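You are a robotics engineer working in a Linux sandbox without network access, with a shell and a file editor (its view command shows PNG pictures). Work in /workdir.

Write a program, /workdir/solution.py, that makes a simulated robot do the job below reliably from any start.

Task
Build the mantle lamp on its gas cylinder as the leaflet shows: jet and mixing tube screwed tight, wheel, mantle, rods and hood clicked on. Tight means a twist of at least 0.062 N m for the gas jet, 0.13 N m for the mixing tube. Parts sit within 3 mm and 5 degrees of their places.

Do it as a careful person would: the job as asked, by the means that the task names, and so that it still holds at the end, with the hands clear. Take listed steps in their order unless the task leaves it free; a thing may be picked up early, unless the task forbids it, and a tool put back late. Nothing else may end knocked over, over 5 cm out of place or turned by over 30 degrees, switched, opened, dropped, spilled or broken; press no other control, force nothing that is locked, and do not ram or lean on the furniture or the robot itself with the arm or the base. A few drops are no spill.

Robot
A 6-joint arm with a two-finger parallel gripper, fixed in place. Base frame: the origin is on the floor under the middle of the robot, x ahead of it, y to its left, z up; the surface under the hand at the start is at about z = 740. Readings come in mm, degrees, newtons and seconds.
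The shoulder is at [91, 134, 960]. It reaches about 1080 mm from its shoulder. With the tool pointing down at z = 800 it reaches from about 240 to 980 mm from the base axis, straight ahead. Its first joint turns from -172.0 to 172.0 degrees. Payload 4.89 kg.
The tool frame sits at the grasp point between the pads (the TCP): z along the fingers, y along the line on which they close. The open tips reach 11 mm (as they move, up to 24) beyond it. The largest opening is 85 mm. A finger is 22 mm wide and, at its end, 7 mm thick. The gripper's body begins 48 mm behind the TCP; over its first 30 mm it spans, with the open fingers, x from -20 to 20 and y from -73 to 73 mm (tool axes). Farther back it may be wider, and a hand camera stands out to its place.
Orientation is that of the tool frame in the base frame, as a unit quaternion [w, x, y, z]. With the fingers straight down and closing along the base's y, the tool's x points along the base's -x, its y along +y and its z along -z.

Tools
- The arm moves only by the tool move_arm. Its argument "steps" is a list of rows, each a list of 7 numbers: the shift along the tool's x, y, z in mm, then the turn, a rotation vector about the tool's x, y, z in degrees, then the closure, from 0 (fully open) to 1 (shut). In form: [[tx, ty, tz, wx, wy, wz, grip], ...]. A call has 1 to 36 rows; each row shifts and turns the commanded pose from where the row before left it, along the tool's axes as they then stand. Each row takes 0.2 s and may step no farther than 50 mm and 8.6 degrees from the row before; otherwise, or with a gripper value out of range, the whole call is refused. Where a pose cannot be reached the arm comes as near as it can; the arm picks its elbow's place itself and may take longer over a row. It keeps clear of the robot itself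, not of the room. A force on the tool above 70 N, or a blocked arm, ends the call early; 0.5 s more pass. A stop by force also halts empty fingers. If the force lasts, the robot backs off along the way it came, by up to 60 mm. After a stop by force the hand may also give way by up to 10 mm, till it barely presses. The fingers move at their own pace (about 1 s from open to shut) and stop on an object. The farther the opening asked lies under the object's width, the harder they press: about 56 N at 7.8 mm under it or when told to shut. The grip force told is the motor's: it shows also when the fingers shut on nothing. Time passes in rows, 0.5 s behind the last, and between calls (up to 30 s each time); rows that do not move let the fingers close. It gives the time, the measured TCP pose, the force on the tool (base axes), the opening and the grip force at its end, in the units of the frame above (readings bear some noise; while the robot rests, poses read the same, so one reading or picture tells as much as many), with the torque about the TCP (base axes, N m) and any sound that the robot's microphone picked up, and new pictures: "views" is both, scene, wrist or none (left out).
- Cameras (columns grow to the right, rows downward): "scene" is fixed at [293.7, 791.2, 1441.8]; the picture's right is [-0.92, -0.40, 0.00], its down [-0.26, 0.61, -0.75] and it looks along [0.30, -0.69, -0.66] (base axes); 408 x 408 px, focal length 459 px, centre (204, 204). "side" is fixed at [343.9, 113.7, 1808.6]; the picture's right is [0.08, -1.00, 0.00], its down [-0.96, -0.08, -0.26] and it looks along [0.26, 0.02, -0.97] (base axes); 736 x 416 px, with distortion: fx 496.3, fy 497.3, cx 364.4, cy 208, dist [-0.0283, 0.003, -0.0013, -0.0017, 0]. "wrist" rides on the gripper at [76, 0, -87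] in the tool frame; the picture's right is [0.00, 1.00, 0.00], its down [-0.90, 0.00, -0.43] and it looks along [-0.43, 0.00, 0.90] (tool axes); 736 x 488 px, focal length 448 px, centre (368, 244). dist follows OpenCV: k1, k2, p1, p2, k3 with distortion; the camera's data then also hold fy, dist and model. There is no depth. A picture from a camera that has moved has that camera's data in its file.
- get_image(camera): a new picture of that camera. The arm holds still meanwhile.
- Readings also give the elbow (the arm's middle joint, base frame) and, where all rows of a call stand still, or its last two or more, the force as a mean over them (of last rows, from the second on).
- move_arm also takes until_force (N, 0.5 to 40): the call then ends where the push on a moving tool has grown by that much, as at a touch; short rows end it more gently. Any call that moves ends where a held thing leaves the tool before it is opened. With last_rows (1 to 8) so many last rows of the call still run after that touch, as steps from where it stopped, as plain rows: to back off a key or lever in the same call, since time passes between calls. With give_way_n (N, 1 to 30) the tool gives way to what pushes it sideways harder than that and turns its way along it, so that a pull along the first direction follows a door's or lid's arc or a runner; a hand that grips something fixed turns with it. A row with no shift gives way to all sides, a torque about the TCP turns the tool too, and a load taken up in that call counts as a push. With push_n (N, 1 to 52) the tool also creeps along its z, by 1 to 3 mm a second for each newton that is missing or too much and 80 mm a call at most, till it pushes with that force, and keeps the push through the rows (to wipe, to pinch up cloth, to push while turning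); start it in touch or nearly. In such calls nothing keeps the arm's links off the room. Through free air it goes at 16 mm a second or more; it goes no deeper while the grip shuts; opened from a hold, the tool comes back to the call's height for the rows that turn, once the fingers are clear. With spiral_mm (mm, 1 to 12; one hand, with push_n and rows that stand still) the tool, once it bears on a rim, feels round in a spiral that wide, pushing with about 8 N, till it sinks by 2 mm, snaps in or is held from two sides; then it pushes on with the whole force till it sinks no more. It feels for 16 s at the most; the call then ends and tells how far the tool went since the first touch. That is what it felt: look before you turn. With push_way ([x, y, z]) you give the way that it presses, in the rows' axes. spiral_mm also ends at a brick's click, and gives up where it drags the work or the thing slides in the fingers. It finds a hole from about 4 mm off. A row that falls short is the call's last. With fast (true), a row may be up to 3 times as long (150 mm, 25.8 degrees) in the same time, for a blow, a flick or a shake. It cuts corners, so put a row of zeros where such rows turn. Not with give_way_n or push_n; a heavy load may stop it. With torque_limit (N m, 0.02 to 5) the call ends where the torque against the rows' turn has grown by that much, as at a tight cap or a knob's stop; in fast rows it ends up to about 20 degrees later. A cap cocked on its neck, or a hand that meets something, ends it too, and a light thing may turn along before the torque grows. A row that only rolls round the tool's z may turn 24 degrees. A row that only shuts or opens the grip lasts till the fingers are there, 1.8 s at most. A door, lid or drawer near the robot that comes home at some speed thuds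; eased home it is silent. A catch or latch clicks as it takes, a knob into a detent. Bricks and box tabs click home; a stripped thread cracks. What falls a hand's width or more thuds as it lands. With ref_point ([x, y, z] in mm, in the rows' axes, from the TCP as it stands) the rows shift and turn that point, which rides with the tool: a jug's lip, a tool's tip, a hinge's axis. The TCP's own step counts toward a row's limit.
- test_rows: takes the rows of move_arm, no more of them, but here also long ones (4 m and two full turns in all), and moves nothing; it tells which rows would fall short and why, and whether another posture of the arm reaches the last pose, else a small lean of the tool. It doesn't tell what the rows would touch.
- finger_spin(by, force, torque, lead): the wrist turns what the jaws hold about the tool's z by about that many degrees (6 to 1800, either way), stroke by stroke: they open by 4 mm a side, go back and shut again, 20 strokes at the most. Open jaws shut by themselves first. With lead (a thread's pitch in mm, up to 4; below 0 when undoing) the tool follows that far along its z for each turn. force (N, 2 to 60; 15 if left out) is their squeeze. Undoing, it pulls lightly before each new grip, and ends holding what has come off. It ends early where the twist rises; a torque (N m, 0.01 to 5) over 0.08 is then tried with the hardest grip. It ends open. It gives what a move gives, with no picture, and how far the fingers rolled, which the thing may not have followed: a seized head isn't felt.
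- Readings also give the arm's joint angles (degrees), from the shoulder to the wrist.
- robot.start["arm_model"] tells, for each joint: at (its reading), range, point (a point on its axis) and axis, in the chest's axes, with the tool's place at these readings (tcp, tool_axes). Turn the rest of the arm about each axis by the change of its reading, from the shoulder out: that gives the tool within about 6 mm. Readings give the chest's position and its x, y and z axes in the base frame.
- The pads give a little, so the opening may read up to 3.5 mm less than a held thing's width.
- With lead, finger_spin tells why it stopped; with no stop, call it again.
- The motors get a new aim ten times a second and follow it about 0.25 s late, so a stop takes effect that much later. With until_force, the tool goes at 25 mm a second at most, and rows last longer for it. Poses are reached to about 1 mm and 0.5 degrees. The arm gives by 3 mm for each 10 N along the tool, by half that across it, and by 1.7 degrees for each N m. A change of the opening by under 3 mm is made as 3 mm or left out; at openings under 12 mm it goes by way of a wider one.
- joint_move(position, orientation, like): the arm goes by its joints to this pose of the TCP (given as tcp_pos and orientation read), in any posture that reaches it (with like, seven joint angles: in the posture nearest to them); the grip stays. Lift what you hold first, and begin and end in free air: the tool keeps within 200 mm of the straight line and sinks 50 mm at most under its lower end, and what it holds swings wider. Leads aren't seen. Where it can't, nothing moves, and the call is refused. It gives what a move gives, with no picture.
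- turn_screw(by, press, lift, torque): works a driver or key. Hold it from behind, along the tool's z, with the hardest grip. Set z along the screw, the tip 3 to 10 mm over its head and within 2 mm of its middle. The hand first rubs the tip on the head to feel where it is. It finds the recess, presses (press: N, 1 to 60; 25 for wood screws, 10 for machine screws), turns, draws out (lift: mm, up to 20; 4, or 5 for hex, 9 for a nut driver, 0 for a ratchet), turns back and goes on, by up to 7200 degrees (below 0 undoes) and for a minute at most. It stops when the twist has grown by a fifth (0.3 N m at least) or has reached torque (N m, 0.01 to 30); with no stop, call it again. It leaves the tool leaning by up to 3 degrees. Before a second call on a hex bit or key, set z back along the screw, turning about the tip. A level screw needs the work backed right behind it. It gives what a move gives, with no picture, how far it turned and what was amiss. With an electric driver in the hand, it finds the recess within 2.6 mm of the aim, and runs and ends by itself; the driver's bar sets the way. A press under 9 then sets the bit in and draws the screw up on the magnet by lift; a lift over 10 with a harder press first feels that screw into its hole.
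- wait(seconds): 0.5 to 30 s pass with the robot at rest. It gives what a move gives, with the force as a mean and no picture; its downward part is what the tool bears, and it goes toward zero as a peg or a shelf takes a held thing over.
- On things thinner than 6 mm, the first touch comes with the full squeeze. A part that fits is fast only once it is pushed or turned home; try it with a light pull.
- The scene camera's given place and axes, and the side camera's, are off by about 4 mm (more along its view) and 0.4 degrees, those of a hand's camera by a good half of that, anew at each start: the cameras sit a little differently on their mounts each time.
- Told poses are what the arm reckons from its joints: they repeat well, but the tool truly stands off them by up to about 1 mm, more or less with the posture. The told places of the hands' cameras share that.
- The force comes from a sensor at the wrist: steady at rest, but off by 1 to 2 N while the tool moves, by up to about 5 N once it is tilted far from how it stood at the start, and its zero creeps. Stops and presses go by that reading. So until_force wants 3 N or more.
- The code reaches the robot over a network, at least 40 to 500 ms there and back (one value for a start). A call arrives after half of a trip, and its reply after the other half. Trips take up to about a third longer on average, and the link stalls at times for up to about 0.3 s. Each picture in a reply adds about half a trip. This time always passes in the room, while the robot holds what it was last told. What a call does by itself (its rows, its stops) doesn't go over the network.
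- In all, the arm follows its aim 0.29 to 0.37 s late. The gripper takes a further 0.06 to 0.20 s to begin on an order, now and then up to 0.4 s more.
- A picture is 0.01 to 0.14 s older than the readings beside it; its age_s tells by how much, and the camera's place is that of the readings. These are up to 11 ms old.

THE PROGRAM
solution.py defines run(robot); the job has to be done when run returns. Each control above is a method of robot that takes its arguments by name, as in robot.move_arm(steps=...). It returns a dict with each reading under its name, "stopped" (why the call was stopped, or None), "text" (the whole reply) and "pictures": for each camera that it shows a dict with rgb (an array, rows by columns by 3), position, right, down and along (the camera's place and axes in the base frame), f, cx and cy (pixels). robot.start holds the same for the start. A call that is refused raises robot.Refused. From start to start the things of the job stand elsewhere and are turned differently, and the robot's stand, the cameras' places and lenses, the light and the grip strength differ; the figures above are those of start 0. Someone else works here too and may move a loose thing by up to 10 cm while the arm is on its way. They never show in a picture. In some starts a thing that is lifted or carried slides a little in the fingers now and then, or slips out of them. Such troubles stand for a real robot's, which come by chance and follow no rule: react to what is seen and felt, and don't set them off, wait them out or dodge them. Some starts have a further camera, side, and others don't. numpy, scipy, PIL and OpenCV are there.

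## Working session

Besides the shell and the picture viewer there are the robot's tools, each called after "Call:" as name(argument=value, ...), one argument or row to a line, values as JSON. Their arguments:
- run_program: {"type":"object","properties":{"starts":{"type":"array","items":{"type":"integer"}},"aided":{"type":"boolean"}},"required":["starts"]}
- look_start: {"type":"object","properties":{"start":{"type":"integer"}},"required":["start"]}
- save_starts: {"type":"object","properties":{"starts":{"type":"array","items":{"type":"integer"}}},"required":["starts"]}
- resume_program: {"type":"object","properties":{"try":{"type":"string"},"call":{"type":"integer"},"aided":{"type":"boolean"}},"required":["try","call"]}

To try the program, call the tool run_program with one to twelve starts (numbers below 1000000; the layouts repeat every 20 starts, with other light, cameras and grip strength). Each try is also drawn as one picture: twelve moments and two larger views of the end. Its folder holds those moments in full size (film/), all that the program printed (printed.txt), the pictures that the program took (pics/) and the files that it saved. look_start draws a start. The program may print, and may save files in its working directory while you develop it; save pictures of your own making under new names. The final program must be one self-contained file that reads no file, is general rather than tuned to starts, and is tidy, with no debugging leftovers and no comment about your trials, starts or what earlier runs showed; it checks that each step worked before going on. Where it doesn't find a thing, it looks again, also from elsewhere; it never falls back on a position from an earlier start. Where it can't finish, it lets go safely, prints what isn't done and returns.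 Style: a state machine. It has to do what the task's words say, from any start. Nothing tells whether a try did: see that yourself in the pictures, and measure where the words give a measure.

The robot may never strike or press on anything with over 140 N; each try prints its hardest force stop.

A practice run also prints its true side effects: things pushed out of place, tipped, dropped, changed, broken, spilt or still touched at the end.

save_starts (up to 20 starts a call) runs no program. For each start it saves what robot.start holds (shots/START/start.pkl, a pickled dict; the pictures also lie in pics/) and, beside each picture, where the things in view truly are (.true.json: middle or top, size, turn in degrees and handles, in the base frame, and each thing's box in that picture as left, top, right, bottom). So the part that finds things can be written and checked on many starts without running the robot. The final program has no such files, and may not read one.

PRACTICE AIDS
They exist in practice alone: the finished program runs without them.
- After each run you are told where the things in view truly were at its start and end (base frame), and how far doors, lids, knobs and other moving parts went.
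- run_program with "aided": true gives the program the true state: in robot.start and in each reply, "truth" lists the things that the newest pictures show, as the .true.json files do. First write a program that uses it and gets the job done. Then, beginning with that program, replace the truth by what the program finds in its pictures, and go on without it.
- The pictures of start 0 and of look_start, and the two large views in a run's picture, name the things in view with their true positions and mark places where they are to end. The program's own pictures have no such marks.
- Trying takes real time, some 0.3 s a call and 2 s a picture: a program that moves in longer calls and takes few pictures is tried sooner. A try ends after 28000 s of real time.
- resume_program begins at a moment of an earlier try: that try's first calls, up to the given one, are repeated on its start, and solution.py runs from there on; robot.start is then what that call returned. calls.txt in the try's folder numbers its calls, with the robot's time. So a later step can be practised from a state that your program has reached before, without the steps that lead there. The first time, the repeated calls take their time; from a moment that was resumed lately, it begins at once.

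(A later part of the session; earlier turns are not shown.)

```bash
cd /workdir && ls && wc -l src/* && cat src/m0_head.py src/m1_geom.py
```

```text
dev
pics
runs
shots
solution.py
src
start0
tr.py
view
   28 src/m0_head.py
  231 src/m1_geom.py
  173 src/m2_robot.py
  136 src/m3_world.py
  286 src/m4_vision.py
  283 src/m5_locate.py
  182 src/m6_plan.py
  213 src/m7_hand.py
  282 src/m8_job.py
 1814 total
"""Builds the mantle lamp on its gas cylinder, in the order of the leaflet.

The wrist camera finds every part by its colour and then fits the part's outline to several
pictures. A model of the hand and of the bench picks grips and paths that touch nothing else.
Parts are set on by feel, and each step is checked before the next one begins.

Lengths are in mm, angles in degrees, forces in N and torques in N m.
"""
import itertools
import math
from collections import Counter, namedtuple
from enum import Enum, auto
from functools import cached_property

import cv2
import numpy as np
from scipy.spatial import ConvexHull
from scipy.spatial.transform import Rotation


class Trouble(Exception):
    """A step did not go as planned; it may be tried again."""


class Obstacle(Trouble):
    """The arm met something that it did not know of."""


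# ---------------------------------------------------------------------------------------------
# Geometry
# ---------------------------------------------------------------------------------------------

X, Y, Z = np.eye(3)
POINTING_DOWN = np.diag([-1.0, 1.0, -1.0])


def vector(*values):
    return np.array(values, float)


def first(candidates):
    return next(filter(None, candidates), None)


def length(v):
    return float(np.linalg.norm(v))


def unit(v):
    return v / np.linalg.norm(v)


def turn(rotation_vector):
    return cv2.Rodrigues(np.radians(np.asarray(rotation_vector, float)))[0]


def turn_of(matrix):
    return Rotation.from_matrix(matrix).as_rotvec(degrees=True)


def across(v, direction):
    """The part of v that is square to a unit direction."""
    return v - direction * (v @ direction)


def angle(a, b):
    return math.degrees(math.atan2(length(np.cross(a, b)), float(a @ b)))


def swing(a, b):
    """The shortest rotation that takes the direction a to the direction b."""
    normal = np.cross(a, b)
    if length(normal) < 1e-9:
        normal = np.cross(a, X if abs(a[0]) < 0.9 else Y)
    return turn(unit(normal) * angle(a, b))


def heading(degrees):
    return vector(math.cos(math.radians(degrees)), math.sin(math.radians(degrees)), 0)


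def bearing(v):
    return math.degrees(math.atan2(v[1], v[0]))


def distance_to_segment(points, a, b):
    share = np.clip((points - a) @ (b - a) / max((b - a) @ (b - a), 1e-9), 0, 1)
    return np.linalg.norm(points - a - share[:, None] * (b - a), axis=1)


def distance_to_box(points, half):
    """Signed distance of points from a box around the origin."""
    beyond = np.abs(points) - half
    return np.linalg.norm(np.maximum(beyond, 0), axis=-1) + np.minimum(beyond.max(axis=-1), 0)


def distance_to_drum(points, radius, half_height):
    return distance_to_box(np.c_[np.hypot(points[:, 0], points[:, 1]), points[:, 2]], vector(radius, half_height))


class Pose:
    """A place p and an orientation R."""

    def __init__(self, p=(0, 0, 0), R=None):
        self.p = np.array(p, float)
        self.R = np.eye(3) if R is None else R

    def __matmul__(self, other):
        return Pose(self.p + self.R @ other.p, self.R @ other.R)

    @property
    def axis(self):
        return self.R[:, 2]

    def inverse(self):
        return Pose(-self.p @ self.R, self.R.T)

    def shifted(self, by):
        return Pose(self.p + by, self.R)

    def turned(self, rotation, pivot):
        return Pose(pivot + rotation @ (self.p - pivot), rotation @ self.R)

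    def outer(self, points):
        return points @ self.R.T + self.p

    def inner(self, points):
        return (points - self.p) @ self.R


def straight(start, goal, step=40.0, twist=8.0):
    """Poses from after start up to goal, no farther apart than step and twist."""
    rotation = turn_of(goal.R @ start.R.T)
    count = max(1, math.ceil(max(length(goal.p - start.p) / step, length(rotation) / twist)))
    return [Pose(start.p + (goal.p - start.p) * k / count, turn(rotation * k / count) @ start.R)
            for k in range(1, count + 1)]


def legs(corners):
    """Poses from after the first corner to the last, with a halt at each so that none is cut."""
    return [pose for a, b in zip(corners, corners[1:]) if length(b.p - a.p) > 0.1 for pose in straight(a, b) + [b]]


# ---------------------------------------------------------------------------------------------
# The things of the job. A part's origin is the middle of its lower end as it sits in the lamp.
# ---------------------------------------------------------------------------------------------

Solid = namedtuple("Solid", "corners skin")


def circle(radius, z, sides=48, phase=0.0, at=(0, 0)):
    a = np.radians(phase + np.arange(sides) * 360 / sides)
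    return np.c_[at[0] + radius * np.cos(a), at[1] + radius * np.sin(a), np.full(sides, float(z))]


def lathe(*profile, sides=40, phase=0.0, frame=Pose()):
    """A turned body, given by (radius, height) pairs."""
    corners = np.concatenate([circle(r, z, sides, phase) for r, z in profile])
    line = np.array([(0, profile[0][1]), *profile, (0, profile[-1][1])], float)
    spacing = 4.0 + line[:, 0].max() / 16
    skin = [circle(r, z, max(1, math.ceil(2 * math.pi * r / spacing)))
            for a, b in zip(line, line[1:])
            for r, z in np.linspace(a, b, math.ceil(length(b - a) / spacing) + 1)[1:]]
    return Solid(frame.outer(corners), frame.outer(np.concatenate(skin)))


def cuboid(xs, ys, zs, spacing=6.0, frame=Pose()):
    ticks = [np.linspace(a, b, math.ceil((b - a) / spacing) + 1) for a, b in (xs, ys, zs)]
    grid = np.array(list(itertools.product(*ticks)))
    on_face = ((grid == grid[0]) | (grid == grid[-1])).any(axis=1)
    corners = np.array(list(itertools.product(xs, ys, zs)), float)
    return Solid(frame.outer(corners), frame.outer(grid[on_face]))


class Shape:
    """Solids, whose hulls make up the outline, and marks: closed edges on upper faces."""

    def __init__(self, *solids, marks=()):
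        self.solids = [solid.corners for solid in solids]
        self.marks = list(marks)
        self.skin = np.concatenate([solid.skin for solid in solids])
        self.corners = np.concatenate(self.solids)
        self.middle = (self.corners.min(axis=0) + self.corners.max(axis=0)) / 2
        self.half = self.corners.max(axis=0) - self.middle
        self.height = 2 * self.half[2]

    @cached_property
    def faces(self):
        return [np.unique(ConvexHull(solid).equations.round(5), axis=0) for solid in self.solids]

    def hides(self, eye, points):
        """Which of the points lie behind the shape, seen from the eye (all in the shape's frame)."""
        hidden = np.zeros(len(points), bool)
        for faces in self.faces:
            outside = faces[:, :3] @ eye + faces[:, 3] + 0.35
            rate = (points - eye) @ faces[:, :3].T
            share = -outside / np.where(np.abs(rate) < 1e-9, 1e-9, rate)
            enter = np.where(rate < 0, share, 0).max(axis=1)
            leave = np.where(rate >= 0, share, 1).min(axis=1)
            hidden |= enter < leave
        return hidden


SPINDLE = Pose((0, 0, 110), turn(-90 * Y))
SOCKETS = [51 * heading(45 + 90 * k) for k in range(4)]
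BULB = [(13.8 * math.cos(a), 27.7 + 16 * math.sin(a)) for a in np.linspace(-1.2, 1.5, 12)]
TANK = lathe((66, 0), (76, 10), (80, 25), (80, 62), (76, 76), (66, 88), (45, 97), (16, 101))
STEM = lathe((5.7, 126), (5.7, 148.8), (4.5, 150), sides=32)
FLANGE = lathe((22.2, 118), (22.2, 121.6), sides=64)
BOSS = lathe((13.5, 121.6), (13.5, 126), sides=4, phase=45)
SHAFT = lathe((6.26, 0), (6.26, 70.1), sides=32, frame=SPINDLE)
PIN = lathe((3.5, 68), (3.5, 79.3), (2.5, 82.1), sides=32, frame=SPINDLE)

SHAPES = {
    "cylinder": Shape(TANK, STEM, FLANGE, BOSS, SHAFT, PIN),
    "tank": Shape(TANK),
    "valve": Shape(STEM, FLANGE, BOSS, SHAFT, PIN),
    "wheel": Shape(lathe((13, 0), (15.5, 2.5), (15.5, 19.7), (13, 22.2), sides=8, phase=22.5)),
    "dish": Shape(lathe((60.1, 0), (60.1, 13.2), (58, 4.3), (39, 4.3), (37.5, 13.1), (36, 4.3), sides=96),
                  marks=[circle(14.5, 7.2, 4, 45)]
                  + [circle(5.8, 14, 24, at=socket) for socket in SOCKETS]
                  + [circle(2.7, 4.3, 20, at=27 * heading(22.5 + 45 * k)) for k in range(8)]),
    "ring": Shape(lathe((15.9, 0), (15.9, 9.8)), marks=[circle(6.3, 9.8, 32)]),
    "jet": Shape(lathe((1.9, 0), (2.8, 0.9), (2.8, 7.8), sides=20),
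                 lathe((5.85, 7.8), (5.85, 16.7), (3.4, 19.5), sides=6), marks=[circle(3.4, 19.5, 6)]),
    "tube": Shape(lathe((12.85, 0), (12.85, 13.2)), lathe((8.95, 12), (8.95, 42.5), (7.9, 43.8)),
                  marks=[circle(6.2, 43.8, 32)]),
    "sleeve": Shape(lathe((12.3, 0), (12.3, 12.6)), marks=[circle(10, 12.6)]),
    "mantle": Shape(lathe((12.45, 0), (12.45, 13.2)), lathe(*BULB, sides=32)),
    "rod": Shape(lathe((2.3, 0.6), (3.45, 2.2), (3.45, 94.5), (2.45, 96.3), sides=20), marks=[circle(2.45, 96.3, 20)]),
    "glass": Shape(lathe((42, 0), (42, 96), sides=72), marks=[circle(42, 96, 72), circle(39, 96, 72)]),
    "hood": Shape(lathe((62.2, 9.5), (40, 18.5), (12, 24), sides=96),
                  lathe((9.8, 23), (9.8, 38.5), (8.4, 40), sides=32),
                  lathe((38, 0), (38, 10))),
    "board": Shape(cuboid((-170, 170), (-380, 380), (-11, 0), 400)),
    "mat": Shape(cuboid((-167.4, 167.4), (-377.4, 377.4), (-0.2, 0), 400)),
    "rack": Shape(cuboid((-15, 15), (-78, 78), (0, 26))),
    "block": Shape(cuboid((-15, 15), (-15, 15), (0, 8))),
    "leaflet": Shape(cuboid((0, 2), (-210, 210), (0, 300), 15, Pose(R=turn(28 * Y)))),
}


class Thing:
    """A shape at a pose."""

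    def __init__(self, shape, pose):
        self.shape, self.pose = shape, pose
        self.middle = pose.outer(shape.middle)
        self.radius = length(shape.half)

    @cached_property
    def skin(self):
        return self.pose.outer(self.shape.skin)


def kind_of(name):
    return name.split()[0]
```

```bash
cd /workdir && cat src/m2_robot.py src/m3_world.py
```

```text
# ---------------------------------------------------------------------------------------------
# The robot
# ---------------------------------------------------------------------------------------------

FULL_OPENING = 85.0
PAD_HALF = 11.0
HOUSING_RADIUS = 42.0
LINK_RADII = (58.0, 62.0, 76.0, 76.0)  # from the wrist to the forearm
ROLL_LIMIT = 168.0
MIRROR = vector(1, -1, 1)

Posture = namedtuple("Posture", "roll links")


def tip_reach(opening):
    """How far the finger tips stand beyond the TCP."""
    return math.sqrt(57.15 ** 2 - (opening / 2 - 5.5) ** 2) - 32.8


def span(xs, ys, zs):
    bounds = np.array([xs, ys, zs], float)
    return Pose(bounds.mean(axis=1)), np.abs(bounds[:, 1] - bounds[:, 0]) / 2


def finger_boxes(opening):
    """Boxes (pose, half size) in the tool frame around the finger on the +y side, its tip first."""
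    tip, pad = tip_reach(opening), opening / 2
    layers = [(PAD_HALF, pad, pad + 7.5, tip, tip - 15),
              (PAD_HALF + 1, pad, pad + 15, tip - 15, tip - 37),
              (20, pad, pad + 24, tip - 37, tip - 46),
              (20, pad / 2, min(pad + 40, 74), tip - 46, -52)]
    return [span((-x, x), (inner, outer), (z0, z1)) for x, inner, outer, z0, z1 in layers]


def hand_boxes(opening):
    """A finger, the linkage, the camera's bracket and the camera. The hand is alike on both sides."""
    wide = 66 + 9 * opening / FULL_OPENING
    return finger_boxes(opening) + [
        span((-21, 21), (-wide, wide), (-105, -48)),
        span((-60, 70), (-22, 22), (-130, -82)),
        (Pose((82, 0, -103), turn(-25.4 * Y)), vector(17, 19, 19))]


class Kinematics:
    """The arm's build: three parallel joints in a plane, then two joints at the wrist."""

    def __init__(self, start):
        model = start["arm_model"]
        points = np.array(model["point"], float)
        normal = np.array(model["axis"][1], float)
        tcp, along = np.array(model["tcp"], float), np.array(model["axis"][6], float)
        wrist = tcp + along * ((points[5] - tcp) @ along)

        self.base = points[0] + start["chest position"]
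        self.tool = length(wrist - tcp)
        self.offset = float((wrist - points[0]) @ normal)
        self.neck = length(wrist - points[5])
        self.crank = length(points[5] - points[4])
        self.upper = length(across(points[3] - points[1], normal))
        self.fore = length(across(points[4] - points[3], normal))

    def _wrist(self, p, along):
        wrist = p - self.tool * along
        out = wrist - self.base
        lean = math.degrees(math.asin(min(1.0, self.offset / length(out[:2]))))
        normal = heading(bearing(out) - lean + 90)
        return wrist, normal, unit(np.cross(along, normal))

    def posture(self, tool):
        """The last joint's angle and the links near the hand, or None where out of reach."""
        wrist, normal, neck = self._wrist(tool.p, tool.axis)
        knuckle = wrist - self.neck * neck
        joint = knuckle - self.crank * normal
        reach = knuckle - self.offset * normal - self.base
        far = length(reach)
        roll = math.degrees(math.atan2(-tool.R[:, 0] @ np.cross(tool.axis, neck), -tool.R[:, 0] @ neck))
        if (not 210 < far < self.upper + self.fore - 18 or length(reach[:2]) < 160
                or abs(roll) > ROLL_LIMIT or abs(tool.axis @ normal) > 0.92):
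            return None
        share = (far ** 2 + self.upper ** 2 - self.fore ** 2) / (2 * far)
        elbow = self.base + (share * reach + math.sqrt(self.upper ** 2 - share ** 2) * np.cross(reach, normal)) / far
        return Posture(roll, [(wrist + 50 * tool.axis, wrist), (wrist + 10 * neck, knuckle - 10 * neck),
                              (knuckle, joint - 10 * normal), (joint, elbow)])

    def glide(self, start, goal):
        """Poses from after start up to goal that turn the last joint evenly, or None."""
        ends = self.posture(start), self.posture(goal)
        if None in ends:
            return straight(start, goal) if ends[1] else None
        lean = turn_of(swing(start.axis, goal.axis))
        count = len(straight(start, goal))
        while True:
            poses = [start]
            for share in np.arange(1, count + 1) / count:
                p = start.p + share * (goal.p - start.p)
                along = turn(lean * share) @ start.axis
                roll = ends[0].roll + share * (ends[1].roll - ends[0].roll)
                x = -turn(roll * along) @ self._wrist(p, along)[2]
                poses.append(Pose(p, np.c_[x, np.cross(along, x), along]))
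            worst = max(length(turn_of(b.R @ a.R.T)) for a, b in zip(poses, poses[1:]))
            if worst <= 8.3:
                return poses[1:]
            count = math.ceil(count * worst / 8.0)


class Arm:
    """Moves the tool to poses in the base frame and keeps the newest readings."""

    def __init__(self, robot):
        self.robot = robot
        self.kinematics = Kinematics(robot.start)
        self.sounds = []
        self.note(robot.start)
        self.resume()

    def resume(self):
        """Takes the pose and the opening as they are for the ones commanded."""
        self.aim = self.pose
        self.closure = float(np.clip(1 - self.opening / FULL_OPENING, 0, 1))

    def has_heard(self, *words):
        return any(word in sound for word in words for sound in self.sounds)

    def note(self, reply):
        w, x, y, z = reply["orientation"]
        self.reply = reply
        self.pose = Pose(reply["tcp_pos"], Rotation.from_quat([x, y, z, w]).as_matrix())
        self.force = np.array(reply["wrist_force"], float)
        self.moment = np.array(reply["moment"], float)
        self.opening = float(reply["gripper_width"])
        if reply.get("heard"):
            self.sounds.append(str(reply["heard"]))

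    def follow(self, poses, opening=None, views="none", **options):
        """Runs through the poses, a row each. Tells whether it got to the last of them."""
        if opening is not None:
            self.closure = float(np.clip(1 - opening / FULL_OPENING, 0, 1))
        rows = []
        for pose in poses:
            step = self.aim.inverse() @ pose
            rows.append([*step.p.tolist(), *turn_of(step.R).tolist(), self.closure])
            self.aim = pose
        for first in range(0, len(rows), 36):
            last = first + 36 >= len(rows)
            self.note(self.robot.move_arm(steps=rows[first:first + 36], views=views if last else "none", **options))
            if self.reply["stopped"] or any(words in self.reply["text"] for words in ("out of reach", "leant on")):
                self.aim = self.pose
                return False
        return True

    def move(self, goal, step=40.0, **options):
        return self.follow(straight(self.aim, goal, step), **options)

    def shift(self, by, step=40.0, **options):
        return self.move(self.aim.shifted(by), step, **options)

    def settle(self, goal, way, within=0.35):
        """In free air: corrects the pose until it reads as the goal.

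        The arm ignores very small orders, so each correction comes with a short stroke back and
        forth along the way in which the tool goes on, where a miss matters the least.
        """
        for _ in range(3):
            miss, twist = goal.p - self.pose.p, turn_of(goal.R @ self.pose.R.T)
            if max(length(across(miss, way)), abs(miss @ way) / 2, length(twist)) < within:
                break
            aim = Pose(self.aim.p + 0.85 * miss, turn(0.85 * twist) @ self.aim.R)
            self.follow([aim.shifted(-4 * way)] * 2 + [aim.shifted(-2 * way), aim])

    def grip(self, opening):
        self.follow([self.aim], opening)


# ---------------------------------------------------------------------------------------------
# The bench as the robot knows it
# ---------------------------------------------------------------------------------------------

BOARD = SHAPES["board"]
TABLE_HEIGHT = 740.0  # roughly; the fit of the cylinder tells it better
TALLEST_PART = 104.0
FAR = 500.0
BOX_CORNERS = np.array(list(itertools.product((-1, 1), repeat=3)))
BOX_EDGES = np.array([s for s in itertools.product(np.linspace(-1, 1, 13), repeat=3) if sorted(np.abs(s))[1] == 1])

Gaps = namedtuple("Gaps", "tips rest")


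class Bench:
    """Where things stand, and how near the hand and the arm come to them."""

    def __init__(self, kinematics):
        self.kinematics = kinematics
        self.things = {}
        self.board = None
        self.headroom = TALLEST_PART  # the hand and its load travel at least this high over the board
        self.failed_grips = []  # poses of the tool in which a part could not be taken

    @property
    def lamp(self):
        return self.things["cylinder"].pose

    @property
    def level(self):
        """The height of the mat."""
        return self.lamp.p[2] if self.things else TABLE_HEIGHT + BOARD.height

    def edge_distance(self, point):
        """How far a point lies inside the board's edge, seen from above."""
        return -float(distance_to_box(self.board.inner(point)[:2], BOARD.half[:2]))

    def put(self, name, pose):
        """Notes where a thing is; with None, that its place is not known."""
        self.things.pop(name, None)
        if pose:
            self.things[name] = Thing(SHAPES[kind_of(name)], pose)

    def supposing(self, name, pose):
        """A copy of the bench with one thing elsewhere."""
        other = Bench(self.kinematics)
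        other.board, other.things = self.board, dict(self.things)
        other.put(name, pose)
        return other

    def screens(self, name):
        """What may hide a part of the thing."""
        others = [thing for other, thing in self.things.items() if other not in (name, "glass")]
        return others + [Thing(BOARD, self.board.shifted(-Z))]

    def cloud(self, without=()):
        clouds = [thing.skin for name, thing in self.things.items() if name not in without]
        return np.concatenate(clouds or [np.zeros((1, 3))])

    def ground_gap(self, tool, opening, load=None, margin=0.0):
        """The least distance of the hand and its load from the table and the board, widened by a margin."""
        if not self.board:
            return math.inf
        points = np.concatenate([pose.outer((BOX_CORNERS if k else BOX_EDGES) * half)
                                 for k, (pose, half) in enumerate(hand_boxes(opening))])
        points = self.board.inner(tool.outer(np.concatenate([points, points * MIRROR] + ([load.skin] if load else []))))
        return min(distance_to_box(points - BOARD.middle, BOARD.half + margin * (X + Y)).min(),
                   points[:, 2].min() + BOARD.height)

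    def gaps(self, tool, opening, cloud, load=None):
        """The least distances from the cloud: of the finger tips, and of the other moving parts."""
        posture = self.kinematics.posture(tool)
        if posture is None:
            return Gaps(-FAR, -FAR)
        near = tool.inner(cloud)
        near = near[((near + 45 * Z) ** 2).sum(axis=1) < 175 ** 2]
        folded = np.where(near[:, 1:2] < 0, near * MIRROR, near)
        gaps = [distance_to_box(pose.inner(folded), half) for pose, half in hand_boxes(opening)]
        gaps.append(distance_to_drum(near + 140 * Z, HOUSING_RADIUS, 60))
        if load:
            radius, _, half = load.shape.half
            gaps.append(distance_to_drum(load.pose.inner(near) - half * Z, radius, half))
        for (a, b), radius in zip(posture.links, LINK_RADII):
            underside = min(a[2], b[2]) - radius
            gaps.append(distance_to_segment(cloud[cloud[:, 2] > underside - 30], a, b) - radius)
            gaps.append(underside - self.level - 10)
        gaps = [np.min(gap, initial=FAR) for gap in gaps]
        return Gaps(min(gaps[:2]), min(gaps[2:]))

    def lifted(self, pose, height):
        """The pose raised to a height, and drawn toward the arm's base as far as its reach needs."""
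        raised = pose.shifted(Z * max(0, height - pose.p[2]))
        inward = -heading(bearing(pose.p))
        return next(filter(self.kinematics.posture, (raised.shifted(by * inward) for by in range(0, 200, 10))), raised)

    def ways_up(self, pose, height):
        """Ways from a pose up to a height: straight, or after a step back or away from the lamp."""
        steps = [0 * Z]
        if self.things:
            away = heading(bearing(pose.p - self.lamp.p))
            steps += [30 * away, -30 * pose.axis, 70 * away, -70 * pose.axis]
        return [[pose, pose.shifted(step), self.lifted(pose.shifted(step), height)] for step in steps]

    def route(self, start, goal, opening, load=None):
        """Poses that lead from start to goal clear of everything, by the lowest way; or None."""
        cloud = self.cloud()

        def gap(pose):
            return min(self.gaps(pose, opening, cloud, load))

        def is_clear(way, margin):
            return all(gap(pose) >= margin for a, b in zip(way, way[1:]) for pose in straight(a, b, 12))

        def way_up(pose, height, margin):
            least = min(8, gap(pose) - 2)
            return next((way for way in self.ways_up(pose, height) if gap(way[-1]) >= margin and is_clear(way, least)), None)

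        if gap(goal) < 0:
            return None
        for margin, height in itertools.product((18, 8), self.level + np.arange(100, 460, 20)):
            if min(self.ground_gap(self.lifted(pose, height), opening, load) for pose in (start, goal)) < self.headroom:
                continue
            rise, sink = way_up(start, height, margin), way_up(goal, height, margin)
            over = rise and sink and self.kinematics.glide(rise[-1], sink[-1])
            if over and is_clear(rise[-1:] + over, margin) \
                    and min(self.ground_gap(pose, opening, load) for pose in over) >= self.headroom - 10:
                return legs(rise) + over + over[-1:] + legs(sink[::-1])
        return None

    def is_in_sight(self, eye, name, point):
        """Whether nothing else stands between the eye and a thing at that point."""
        room = min(length(SHAPES[kind_of(name)].half[:2]), 14) + 3
        near_end = point + unit(eye - point) * 2 * room
        return distance_to_segment(self.cloud(without=(name,)), near_end, eye).min() > room
```

```bash
cd /workdir && cat src/m4_vision.py
```

```text
# ---------------------------------------------------------------------------------------------
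# Seeing: colours, spotting things, fitting their outlines
# ---------------------------------------------------------------------------------------------

GREY_FROM_MAT = (0.22, 0.10)  # log(red / green) and log(blue / green) of grey, beside the green mat


def ramp(x, low, high):
    return np.clip((x - low) / (high - low), 0, 1)


def band(x, a, b, c, d):
    return np.minimum(ramp(x, a, b), ramp(x, d, c))


COLOURS = {
    "green": lambda c: band(c.hue, -195, -180, -135, -120) * ramp(c.vivid, 0.1, 0.16),
    "blue": lambda c: band(c.hue, -270, -255, -210, -195) * ramp(c.vivid, 0.06, 0.2),
    "red": lambda c: band(c.hue, -22, -15, 8, 20) * ramp(c.vivid, 0.55, 0.8),
    "salmon": lambda c: band(c.hue, -41, -33, -9, 0) * band(c.vivid, 0.15, 0.28, 0.75, 0.95),
    "wood": lambda c: band(c.hue, -75, -66, -38, -30) * ramp(c.vivid, 0.1, 0.2),
    "brass": lambda c: band(c.hue, -135, -115, -68, -59) * ramp(c.vivid, 0.28, 0.48),
    "grey": lambda c: ramp(c.vivid, 0.19, 0.12) * ramp(c.light, -1.1, -0.7),
    "white": lambda c: ramp(c.vivid, 0.19, 0.12) * ramp(c.relief, -0.25, 0.05) * ramp(c.light, -0.7, -0.3),
    "paper": lambda c: ramp(c.vivid, 0.19, 0.12) * ramp(c.light, 0.0, 0.2),
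    "black": lambda c: ramp(c.relief, -0.2, -0.65) * ramp(c.vivid, 0.5, 0.35),
    "clear": lambda c: ramp(c.ridge, 0.01, 0.06),
}

Tones = namedtuple("Tones", "hue vivid light relief ridge")

# How a thing shows from above: its colour at a level over the mat, in a ring inside its outline
# and not in a ring outside; the least score for that; the tilts of its axis at which it rests;
# and for a long thing, how far the rings are stretched to either side.
Look = namedtuple("Look", "colour level inside outside least rests stretch", defaults=(0,))
LOOKS = {
    "cylinder": Look("blue", 60, (40, 70), (100, 115), 0.55, (0,)),
    "hood": Look("blue", 12, (20, 54), (70, 80), 0.7, (0,)),
    "dish": Look("grey", 8, (18, 55), (66, 74), 0.6, (0,)),
    "block": Look("wood", 8, (5, 13), (24, 29), 0.8, (0,)),
    "wheel": Look("red", 16, (0, 11), (24, 32), 0.5, (90, 0)),
    "ring": Look("salmon", 8, (8, 13), (20, 26), 0.5, (0, 90)),
    "tube": Look("brass", 14, (0, 12), (29, 37), 0.55, (98.3, 0, 180)),
    "jet": Look("brass", 2, (0, 5), (14, 22), 0.5, (90,)),
    "mantle": Look("white", 12, (0, 13), (27, 35), 0.6, (86.7, 0)),
    "sleeve": Look("black", 6, (0, 12), (19, 26), 0.45, (0, 90)),
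    "rod": Look("grey", 10, (0, 1.5), (7, 10), 0.68, (90, 109), stretch=40),
    "glass": Look("clear", 96, (40, 41), (45, 49), 0.25, (0,)),
}


class Picture:
    """A wrist picture, with the tool's pose and the opening at that moment."""

    def __init__(self, data, tool, opening, mount, mat_colour=None):
        self.axes = np.c_[data["right"], data["down"], data["along"]]
        self.focal = float(data["f"])
        self.centre = vector(data["cx"], data["cy"]) - 0.5
        self.tool, self.opening, self.mount = tool, opening, mount
        self.rgb = cv2.GaussianBlur(np.asarray(data["rgb"], np.float32), (0, 0), 0.6)
        self.size = self.rgb.shape[1::-1]
        self.colours = {}
        coarse = np.log(cv2.resize(self.rgb, None, fx=0.25, fy=0.25, interpolation=cv2.INTER_AREA) + 4)
        mat = (coarse[..., 1] - coarse[..., ::2].max(axis=2) > 0.06) & (coarse[..., 1] > 4)
        self.mat_colour = np.median(coarse[mat], axis=0) if mat.mean() > 0.02 else mat_colour

    @property
    def eye(self):
        return Pose(self.tool.p, self.axes) @ self.mount

    def pixels(self, points):
        local = self.eye.inner(points)
        return local[..., :2] / np.maximum(local[..., 2:], 5) * self.focal + self.centre

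    def ray(self, pixel):
        return self.eye.R @ unit(np.r_[(pixel - self.centre) / self.focal, 1])

    def point_at(self, pixel, height):
        ray = self.ray(pixel)
        return self.eye.p + ray * (height - self.eye.p[2]) / ray[2]

    def paint(self, canvas, solids, value, corner=(0, 0)):
        """Fills the outlines of convex solids."""
        for solid in solids:
            hull = cv2.convexHull(np.clip(self.pixels(solid) - corner, -9000, 9000).astype(np.float32))
            cv2.fillConvexPoly(canvas, np.round(hull * 8).astype(np.int32), value, shift=3)
        return canvas

    @cached_property
    def fingers(self):
        """The fingers' shape in the tool frame, a little too large."""
        boxes = [side * pose.outer(BOX_CORNERS * (half + 0.9)) for pose, half in finger_boxes(self.opening) for side in (1, MIRROR)]
        return Shape(*(Solid(box, box) for box in boxes))

    @cached_property
    def free(self):
        """1 where neither the fingers nor the picture's border are."""
        mask = np.zeros(self.size[::-1], np.uint8)
        mask[3:-3, 3:-3] = 1
        return self.paint(mask, map(self.tool.outer, self.fingers.solids), 0)

    def shows(self, points):
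        """Which of the points lie in the picture and not behind a finger."""
        pixels = np.round(self.pixels(points)).astype(int)
        shown = ((pixels >= 3) & (pixels < np.array(self.size) - 3)).all(axis=1)
        doubtful = shown & (self.free[tuple((pixels * shown[:, None]).T[::-1])] == 0)
        if doubtful.any():
            shown[doubtful] = ~self.fingers.hides(self.tool.inner(self.eye.p), self.tool.inner(points[doubtful]))
        return shown

    @cached_property
    def tones(self):
        """Hue, vividness and lightness beside the mat's; lightness beside the surroundings; pale lines."""
        if self.mat_colour is None:
            raise Trouble("the mat is not in view")
        red, green, blue = cv2.split(np.log(self.rgb + 4) - self.mat_colour.astype(np.float32))
        u, v = (cv2.GaussianBlur(x - green - grey, (0, 0), 0.7) for x, grey in zip((red, blue), GREY_FROM_MAT))
        light, vivid = (red + green + blue) / 3, np.hypot(u, v)
        small = cv2.resize(np.clip(light * 60 + 128, 0, 255).astype(np.uint8), None, fx=0.5, fy=0.5)
        surroundings = (cv2.resize(cv2.medianBlur(small, 61), self.size).astype(np.float32) - 128) / 60
        pale = cv2.GaussianBlur(0.3 * light - vivid, (0, 0), 0.6)
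        ridge = cv2.morphologyEx(pale, cv2.MORPH_TOPHAT, cv2.getStructuringElement(cv2.MORPH_ELLIPSE, (15, 15)))
        return Tones((np.degrees(np.arctan2(v, u)) + 270) % 360 - 270, vivid, light, light - surroundings, ridge)

    def colour(self, name):
        """From 0 to 1, how much each pixel has that colour."""
        if name not in self.colours:
            self.colours[name] = COLOURS[name](self.tones).astype(np.float32)
        return self.colours[name]

    def from_above(self, image, corner, cells, cell):
        """The image laid onto the level plane that begins at the corner, as rows along y."""
        local = np.c_[self.eye.R[0] * cell, self.eye.R[1] * cell, self.eye.inner(corner)]
        lens = np.array([[self.focal, 0, self.centre[0]], [0, self.focal, self.centre[1]], [0, 0, 1]])
        return cv2.warpPerspective(image, lens @ local, cells, flags=cv2.INTER_LINEAR | cv2.WARP_INVERSE_MAP)


def annulus(radii, cell, bar):
    """Weights between two distances from the line that runs from -bar to bar."""
    count = math.ceil((radii[1] + length(bar)) / cell)
    y, x = np.mgrid[-count:count + 1, -count:count + 1] * cell
    distance = distance_to_segment(np.c_[x.ravel(), y.ravel()], -bar[:2], bar[:2]).reshape(x.shape)
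    weights = band(distance, radii[0] - cell, radii[0], radii[1], radii[1] + cell).astype(np.float32)
    return weights / weights.sum()


def spot(picture, kind, level, around, reach, known=()):
    """Where a thing of that kind shows best within reach of a point: (score, point).

    The score tells how much more of its colour lies inside its outline than just outside.
    The known things are left out of the picture.
    """
    look = LOOKS[kind]
    cell = 2.5 if look.inside[1] > 50 else 1.25
    margin = np.asarray(reach, float) * (1, 1) + look.outside[1] + look.stretch
    corner, cells = np.r_[around[:2] - margin, level + look.level], tuple(int(n) for n in 2 * margin / cell)
    free = picture.free.astype(np.float32)
    for thing in known:
        picture.paint(free, [thing.pose.outer(s + 2 * np.sign(s - s.mean(axis=0))) for s in thing.shape.solids], 0)
    layers = [picture.from_above(image, corner, cells, cell) for image in (picture.colour(look.colour) * free, free)]

    def contrast(yaw):
        rings = (annulus(radii, cell, look.stretch * heading(yaw)) for radii in (look.inside, look.outside))
        (inner, inner_seen), (outer, outer_seen) = (
            [cv2.filter2D(layer, -1, ring, borderType=cv2.BORDER_CONSTANT) for layer in layers] for ring in rings)
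        difference = inner / np.maximum(inner_seen, 0.1) - outer / np.maximum(outer_seen, 0.1)
        return difference * ramp(inner_seen, 0.4, 0.9) * ramp(outer_seen, 0.25, 0.6)

    score = np.max([contrast(yaw) for yaw in range(0, 180, 6 if look.stretch else 180)], axis=0)
    border = int((look.outside[1] + look.stretch) / cell)
    score = cv2.GaussianBlur(score, (0, 0), 1)[border:-border, border:-border]
    row, column = np.unravel_index(score.argmax(), score.shape)
    _, labels = cv2.connectedComponents((score >= score.max() - 0.1 * abs(score.max())).astype(np.uint8))
    row, column = np.argwhere(labels == labels[row, column]).mean(axis=0)
    return float(score.max()), corner + cell * vector(column + border, row + border, 0)


def outline(picture, shape, pose, screens=(), marks=True):
    """The visible points of a shape's outline and marks, and their normals in the picture."""
    eye = picture.eye.p
    points, normals, own = [], [], []
    facing = marks and angle(eye - pose.outer(shape.middle), pose.axis) < 70
    for index, loop in enumerate(shape.solids + shape.marks * facing):
        loop = pose.outer(loop)
        pixels = picture.pixels(loop).astype(np.float32)
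        order = cv2.convexHull(pixels, returnPoints=False)[:, 0]
        loop, pixels = loop[order], pixels[order]
        sides = np.roll(pixels, -1, axis=0) - pixels
        sizes = np.maximum(np.linalg.norm(sides, axis=1), 1e-6)
        ends = np.cumsum(sizes)
        along = np.arange(0.5, ends[-1], max(2.0, ends[-1] / 220))
        side = np.searchsorted(ends, along)
        share = 1 - (ends[side] - along) / sizes[side]
        points.append(loop[side] + share[:, None] * (np.roll(loop, -1, axis=0) - loop)[side])
        normals.append(np.c_[sides[side, 1], -sides[side, 0]] / sizes[side, None])
        own.append(np.full(len(side), index < len(shape.solids)))
    points, normals, own = map(np.concatenate, (points, normals, own))
    visible = picture.shows(points)
    if len(shape.solids) > 1:
        visible[visible & own] = ~shape.hides(pose.inner(eye), pose.inner(points[visible & own]))
    for other in screens:
        if distance_to_segment(other.middle[None], eye, points.mean(axis=0))[0] < other.radius + length(shape.half):
            visible[visible] = ~other.shape.hides(other.pose.inner(eye), other.pose.inner(points[visible]))
    return points[visible], normals[visible]


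def nearest_edges(picture, pixels, normals, reach):
    """How far along each normal the clearest near edge lies, and how clearly."""
    steps = np.arange(-reach - 1, reach + 1.01, 0.5)
    tangents = np.c_[-normals[:, 1], normals[:, 0]]
    profile = 0
    for side in (-1, 0, 1):
        at = ((pixels + side * tangents)[:, None] + normals[:, None] * steps[:, None]).astype(np.float32)
        profile = profile + cv2.remap(picture.rgb, at[..., 0], at[..., 1], cv2.INTER_CUBIC) / 3
    change = profile[:, 2:] - profile[:, :-2]
    grey = change.mean(axis=2)
    strength = np.sqrt(4 * ((change - grey[..., None]) ** 2).sum(axis=2) + 0.7 * grey ** 2)
    steps = steps[1:-1]
    peak = (strength[:, 1:-1] >= strength[:, :-2]) & (strength[:, 1:-1] >= strength[:, 2:])
    merit = (strength * np.exp(-0.5 * (steps / (1.2 * reach)) ** 2))[:, 1:-1] * peak
    best, rows = merit.argmax(axis=1) + 1, np.arange(len(pixels))
    before, top, after = (strength[rows, best + k] for k in (-1, 0, 1))
    offsets = steps[best] + 0.25 * (before - after) / np.minimum(before - 2 * top + after, -1e-6)
    return np.clip(offsets, -reach, reach), ramp(top, 2, 12) * peak.any(axis=1)


def colour_borders(image, pixels, normals, reach):
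    """How far along each normal a colour ends, and how clearly."""
    steps = np.arange(-reach - 3, reach + 3.01)
    at = (pixels[:, None] + normals[:, None] * steps[:, None]).astype(np.float32)
    total = np.cumsum(cv2.remap(image, at[..., 0], at[..., 1], cv2.INTER_LINEAR) - 0.5, axis=1)
    best, rows = total[:, 3:-3].argmax(axis=1) + 3, np.arange(len(pixels))
    drop = (2 * total[rows, best] - total[rows, best - 3] - total[rows, best + 3]) / 3
    return steps[best] + 0.5, ramp(drop, 0.1, 0.6)


Fit = namedtuple("Fit", "pose score spread")


def fit(pictures, shape, start, slack, screens=(), reaches=(7, 5, 3, 2, 2), colour=None, axes=np.eye(3), calibrate=False):
    """Moves a shape until its outline lies on the edges in the pictures, or on a colour's border.

    slack tells how far it may shift along and turn about the axes. With calibrate, the
    camera's mount is corrected too. The score is the share of the outline that found an edge,
    the spread how well the shape's place is determined.
    """
    pose, moved = start, np.zeros(12)
    stiffness = 1 / np.r_[slack, [6, 6, 6, 1, 1, 1] if calibrate else [1e-6] * 6] ** 2
    score, spread = 0.0, math.inf
    for reach in reaches:
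        pivot = pose.outer(shape.middle)
        slopes, offsets, clarities = [], [], []
        for picture in pictures:
            points, normals = outline(picture, shape, pose, screens, marks=not colour)
            if len(points) < 5:
                continue
            if colour:
                offset, clarity = colour_borders(picture.colour(colour), picture.pixels(points), normals, reach)
            else:
                offset, clarity = nearest_edges(picture, picture.pixels(points), normals, reach)
            local = picture.eye.inner(points)
            pull = np.c_[normals, -(normals * local[:, :2]).sum(axis=1) / local[:, 2]] * picture.focal / local[:, 2:]
            outer = pull @ picture.eye.R.T
            slopes.append(np.c_[outer @ axes, np.radians(np.cross(points - pivot, outer)) @ axes,
                                -pull, np.radians(np.cross(pull, local))])
            offsets.append(offset)
            clarities.append(clarity)
        if not slopes:
            return Fit(start, 0.0, math.inf)
        slope, offset, trust = map(np.concatenate, (slopes, offsets, clarities))
        step = np.zeros(12)
        for scale in (reach, reach / 2, reach / 4, reach / 4):
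            weights = trust / (1 + ((offset - slope @ step) / scale) ** 2)
            normal = slope.T @ (slope * weights[:, None]) + np.diag(stiffness)
            step = np.linalg.solve(normal, slope.T @ (weights * offset) - stiffness * moved)
        moved += step
        pose = pose.turned(turn(axes @ step[3:6]), pivot).shifted(axes @ step[:3])
        support = np.sqrt(trust) * ramp(np.abs(offset - slope @ step), 3.5 if colour else 1.4, 0.5)
        score = float(np.average(support, weights=np.linalg.norm(slope[:, :6] * slack, axis=1)))
        spread = math.sqrt(np.trace(np.linalg.inv(normal)[:3, :3]))
        if calibrate:
            mount = pictures[0].mount
            mount.p, mount.R = mount.p + mount.R @ step[6:9], mount.R @ turn(step[9:])
    return Fit(pose, score, spread)
```

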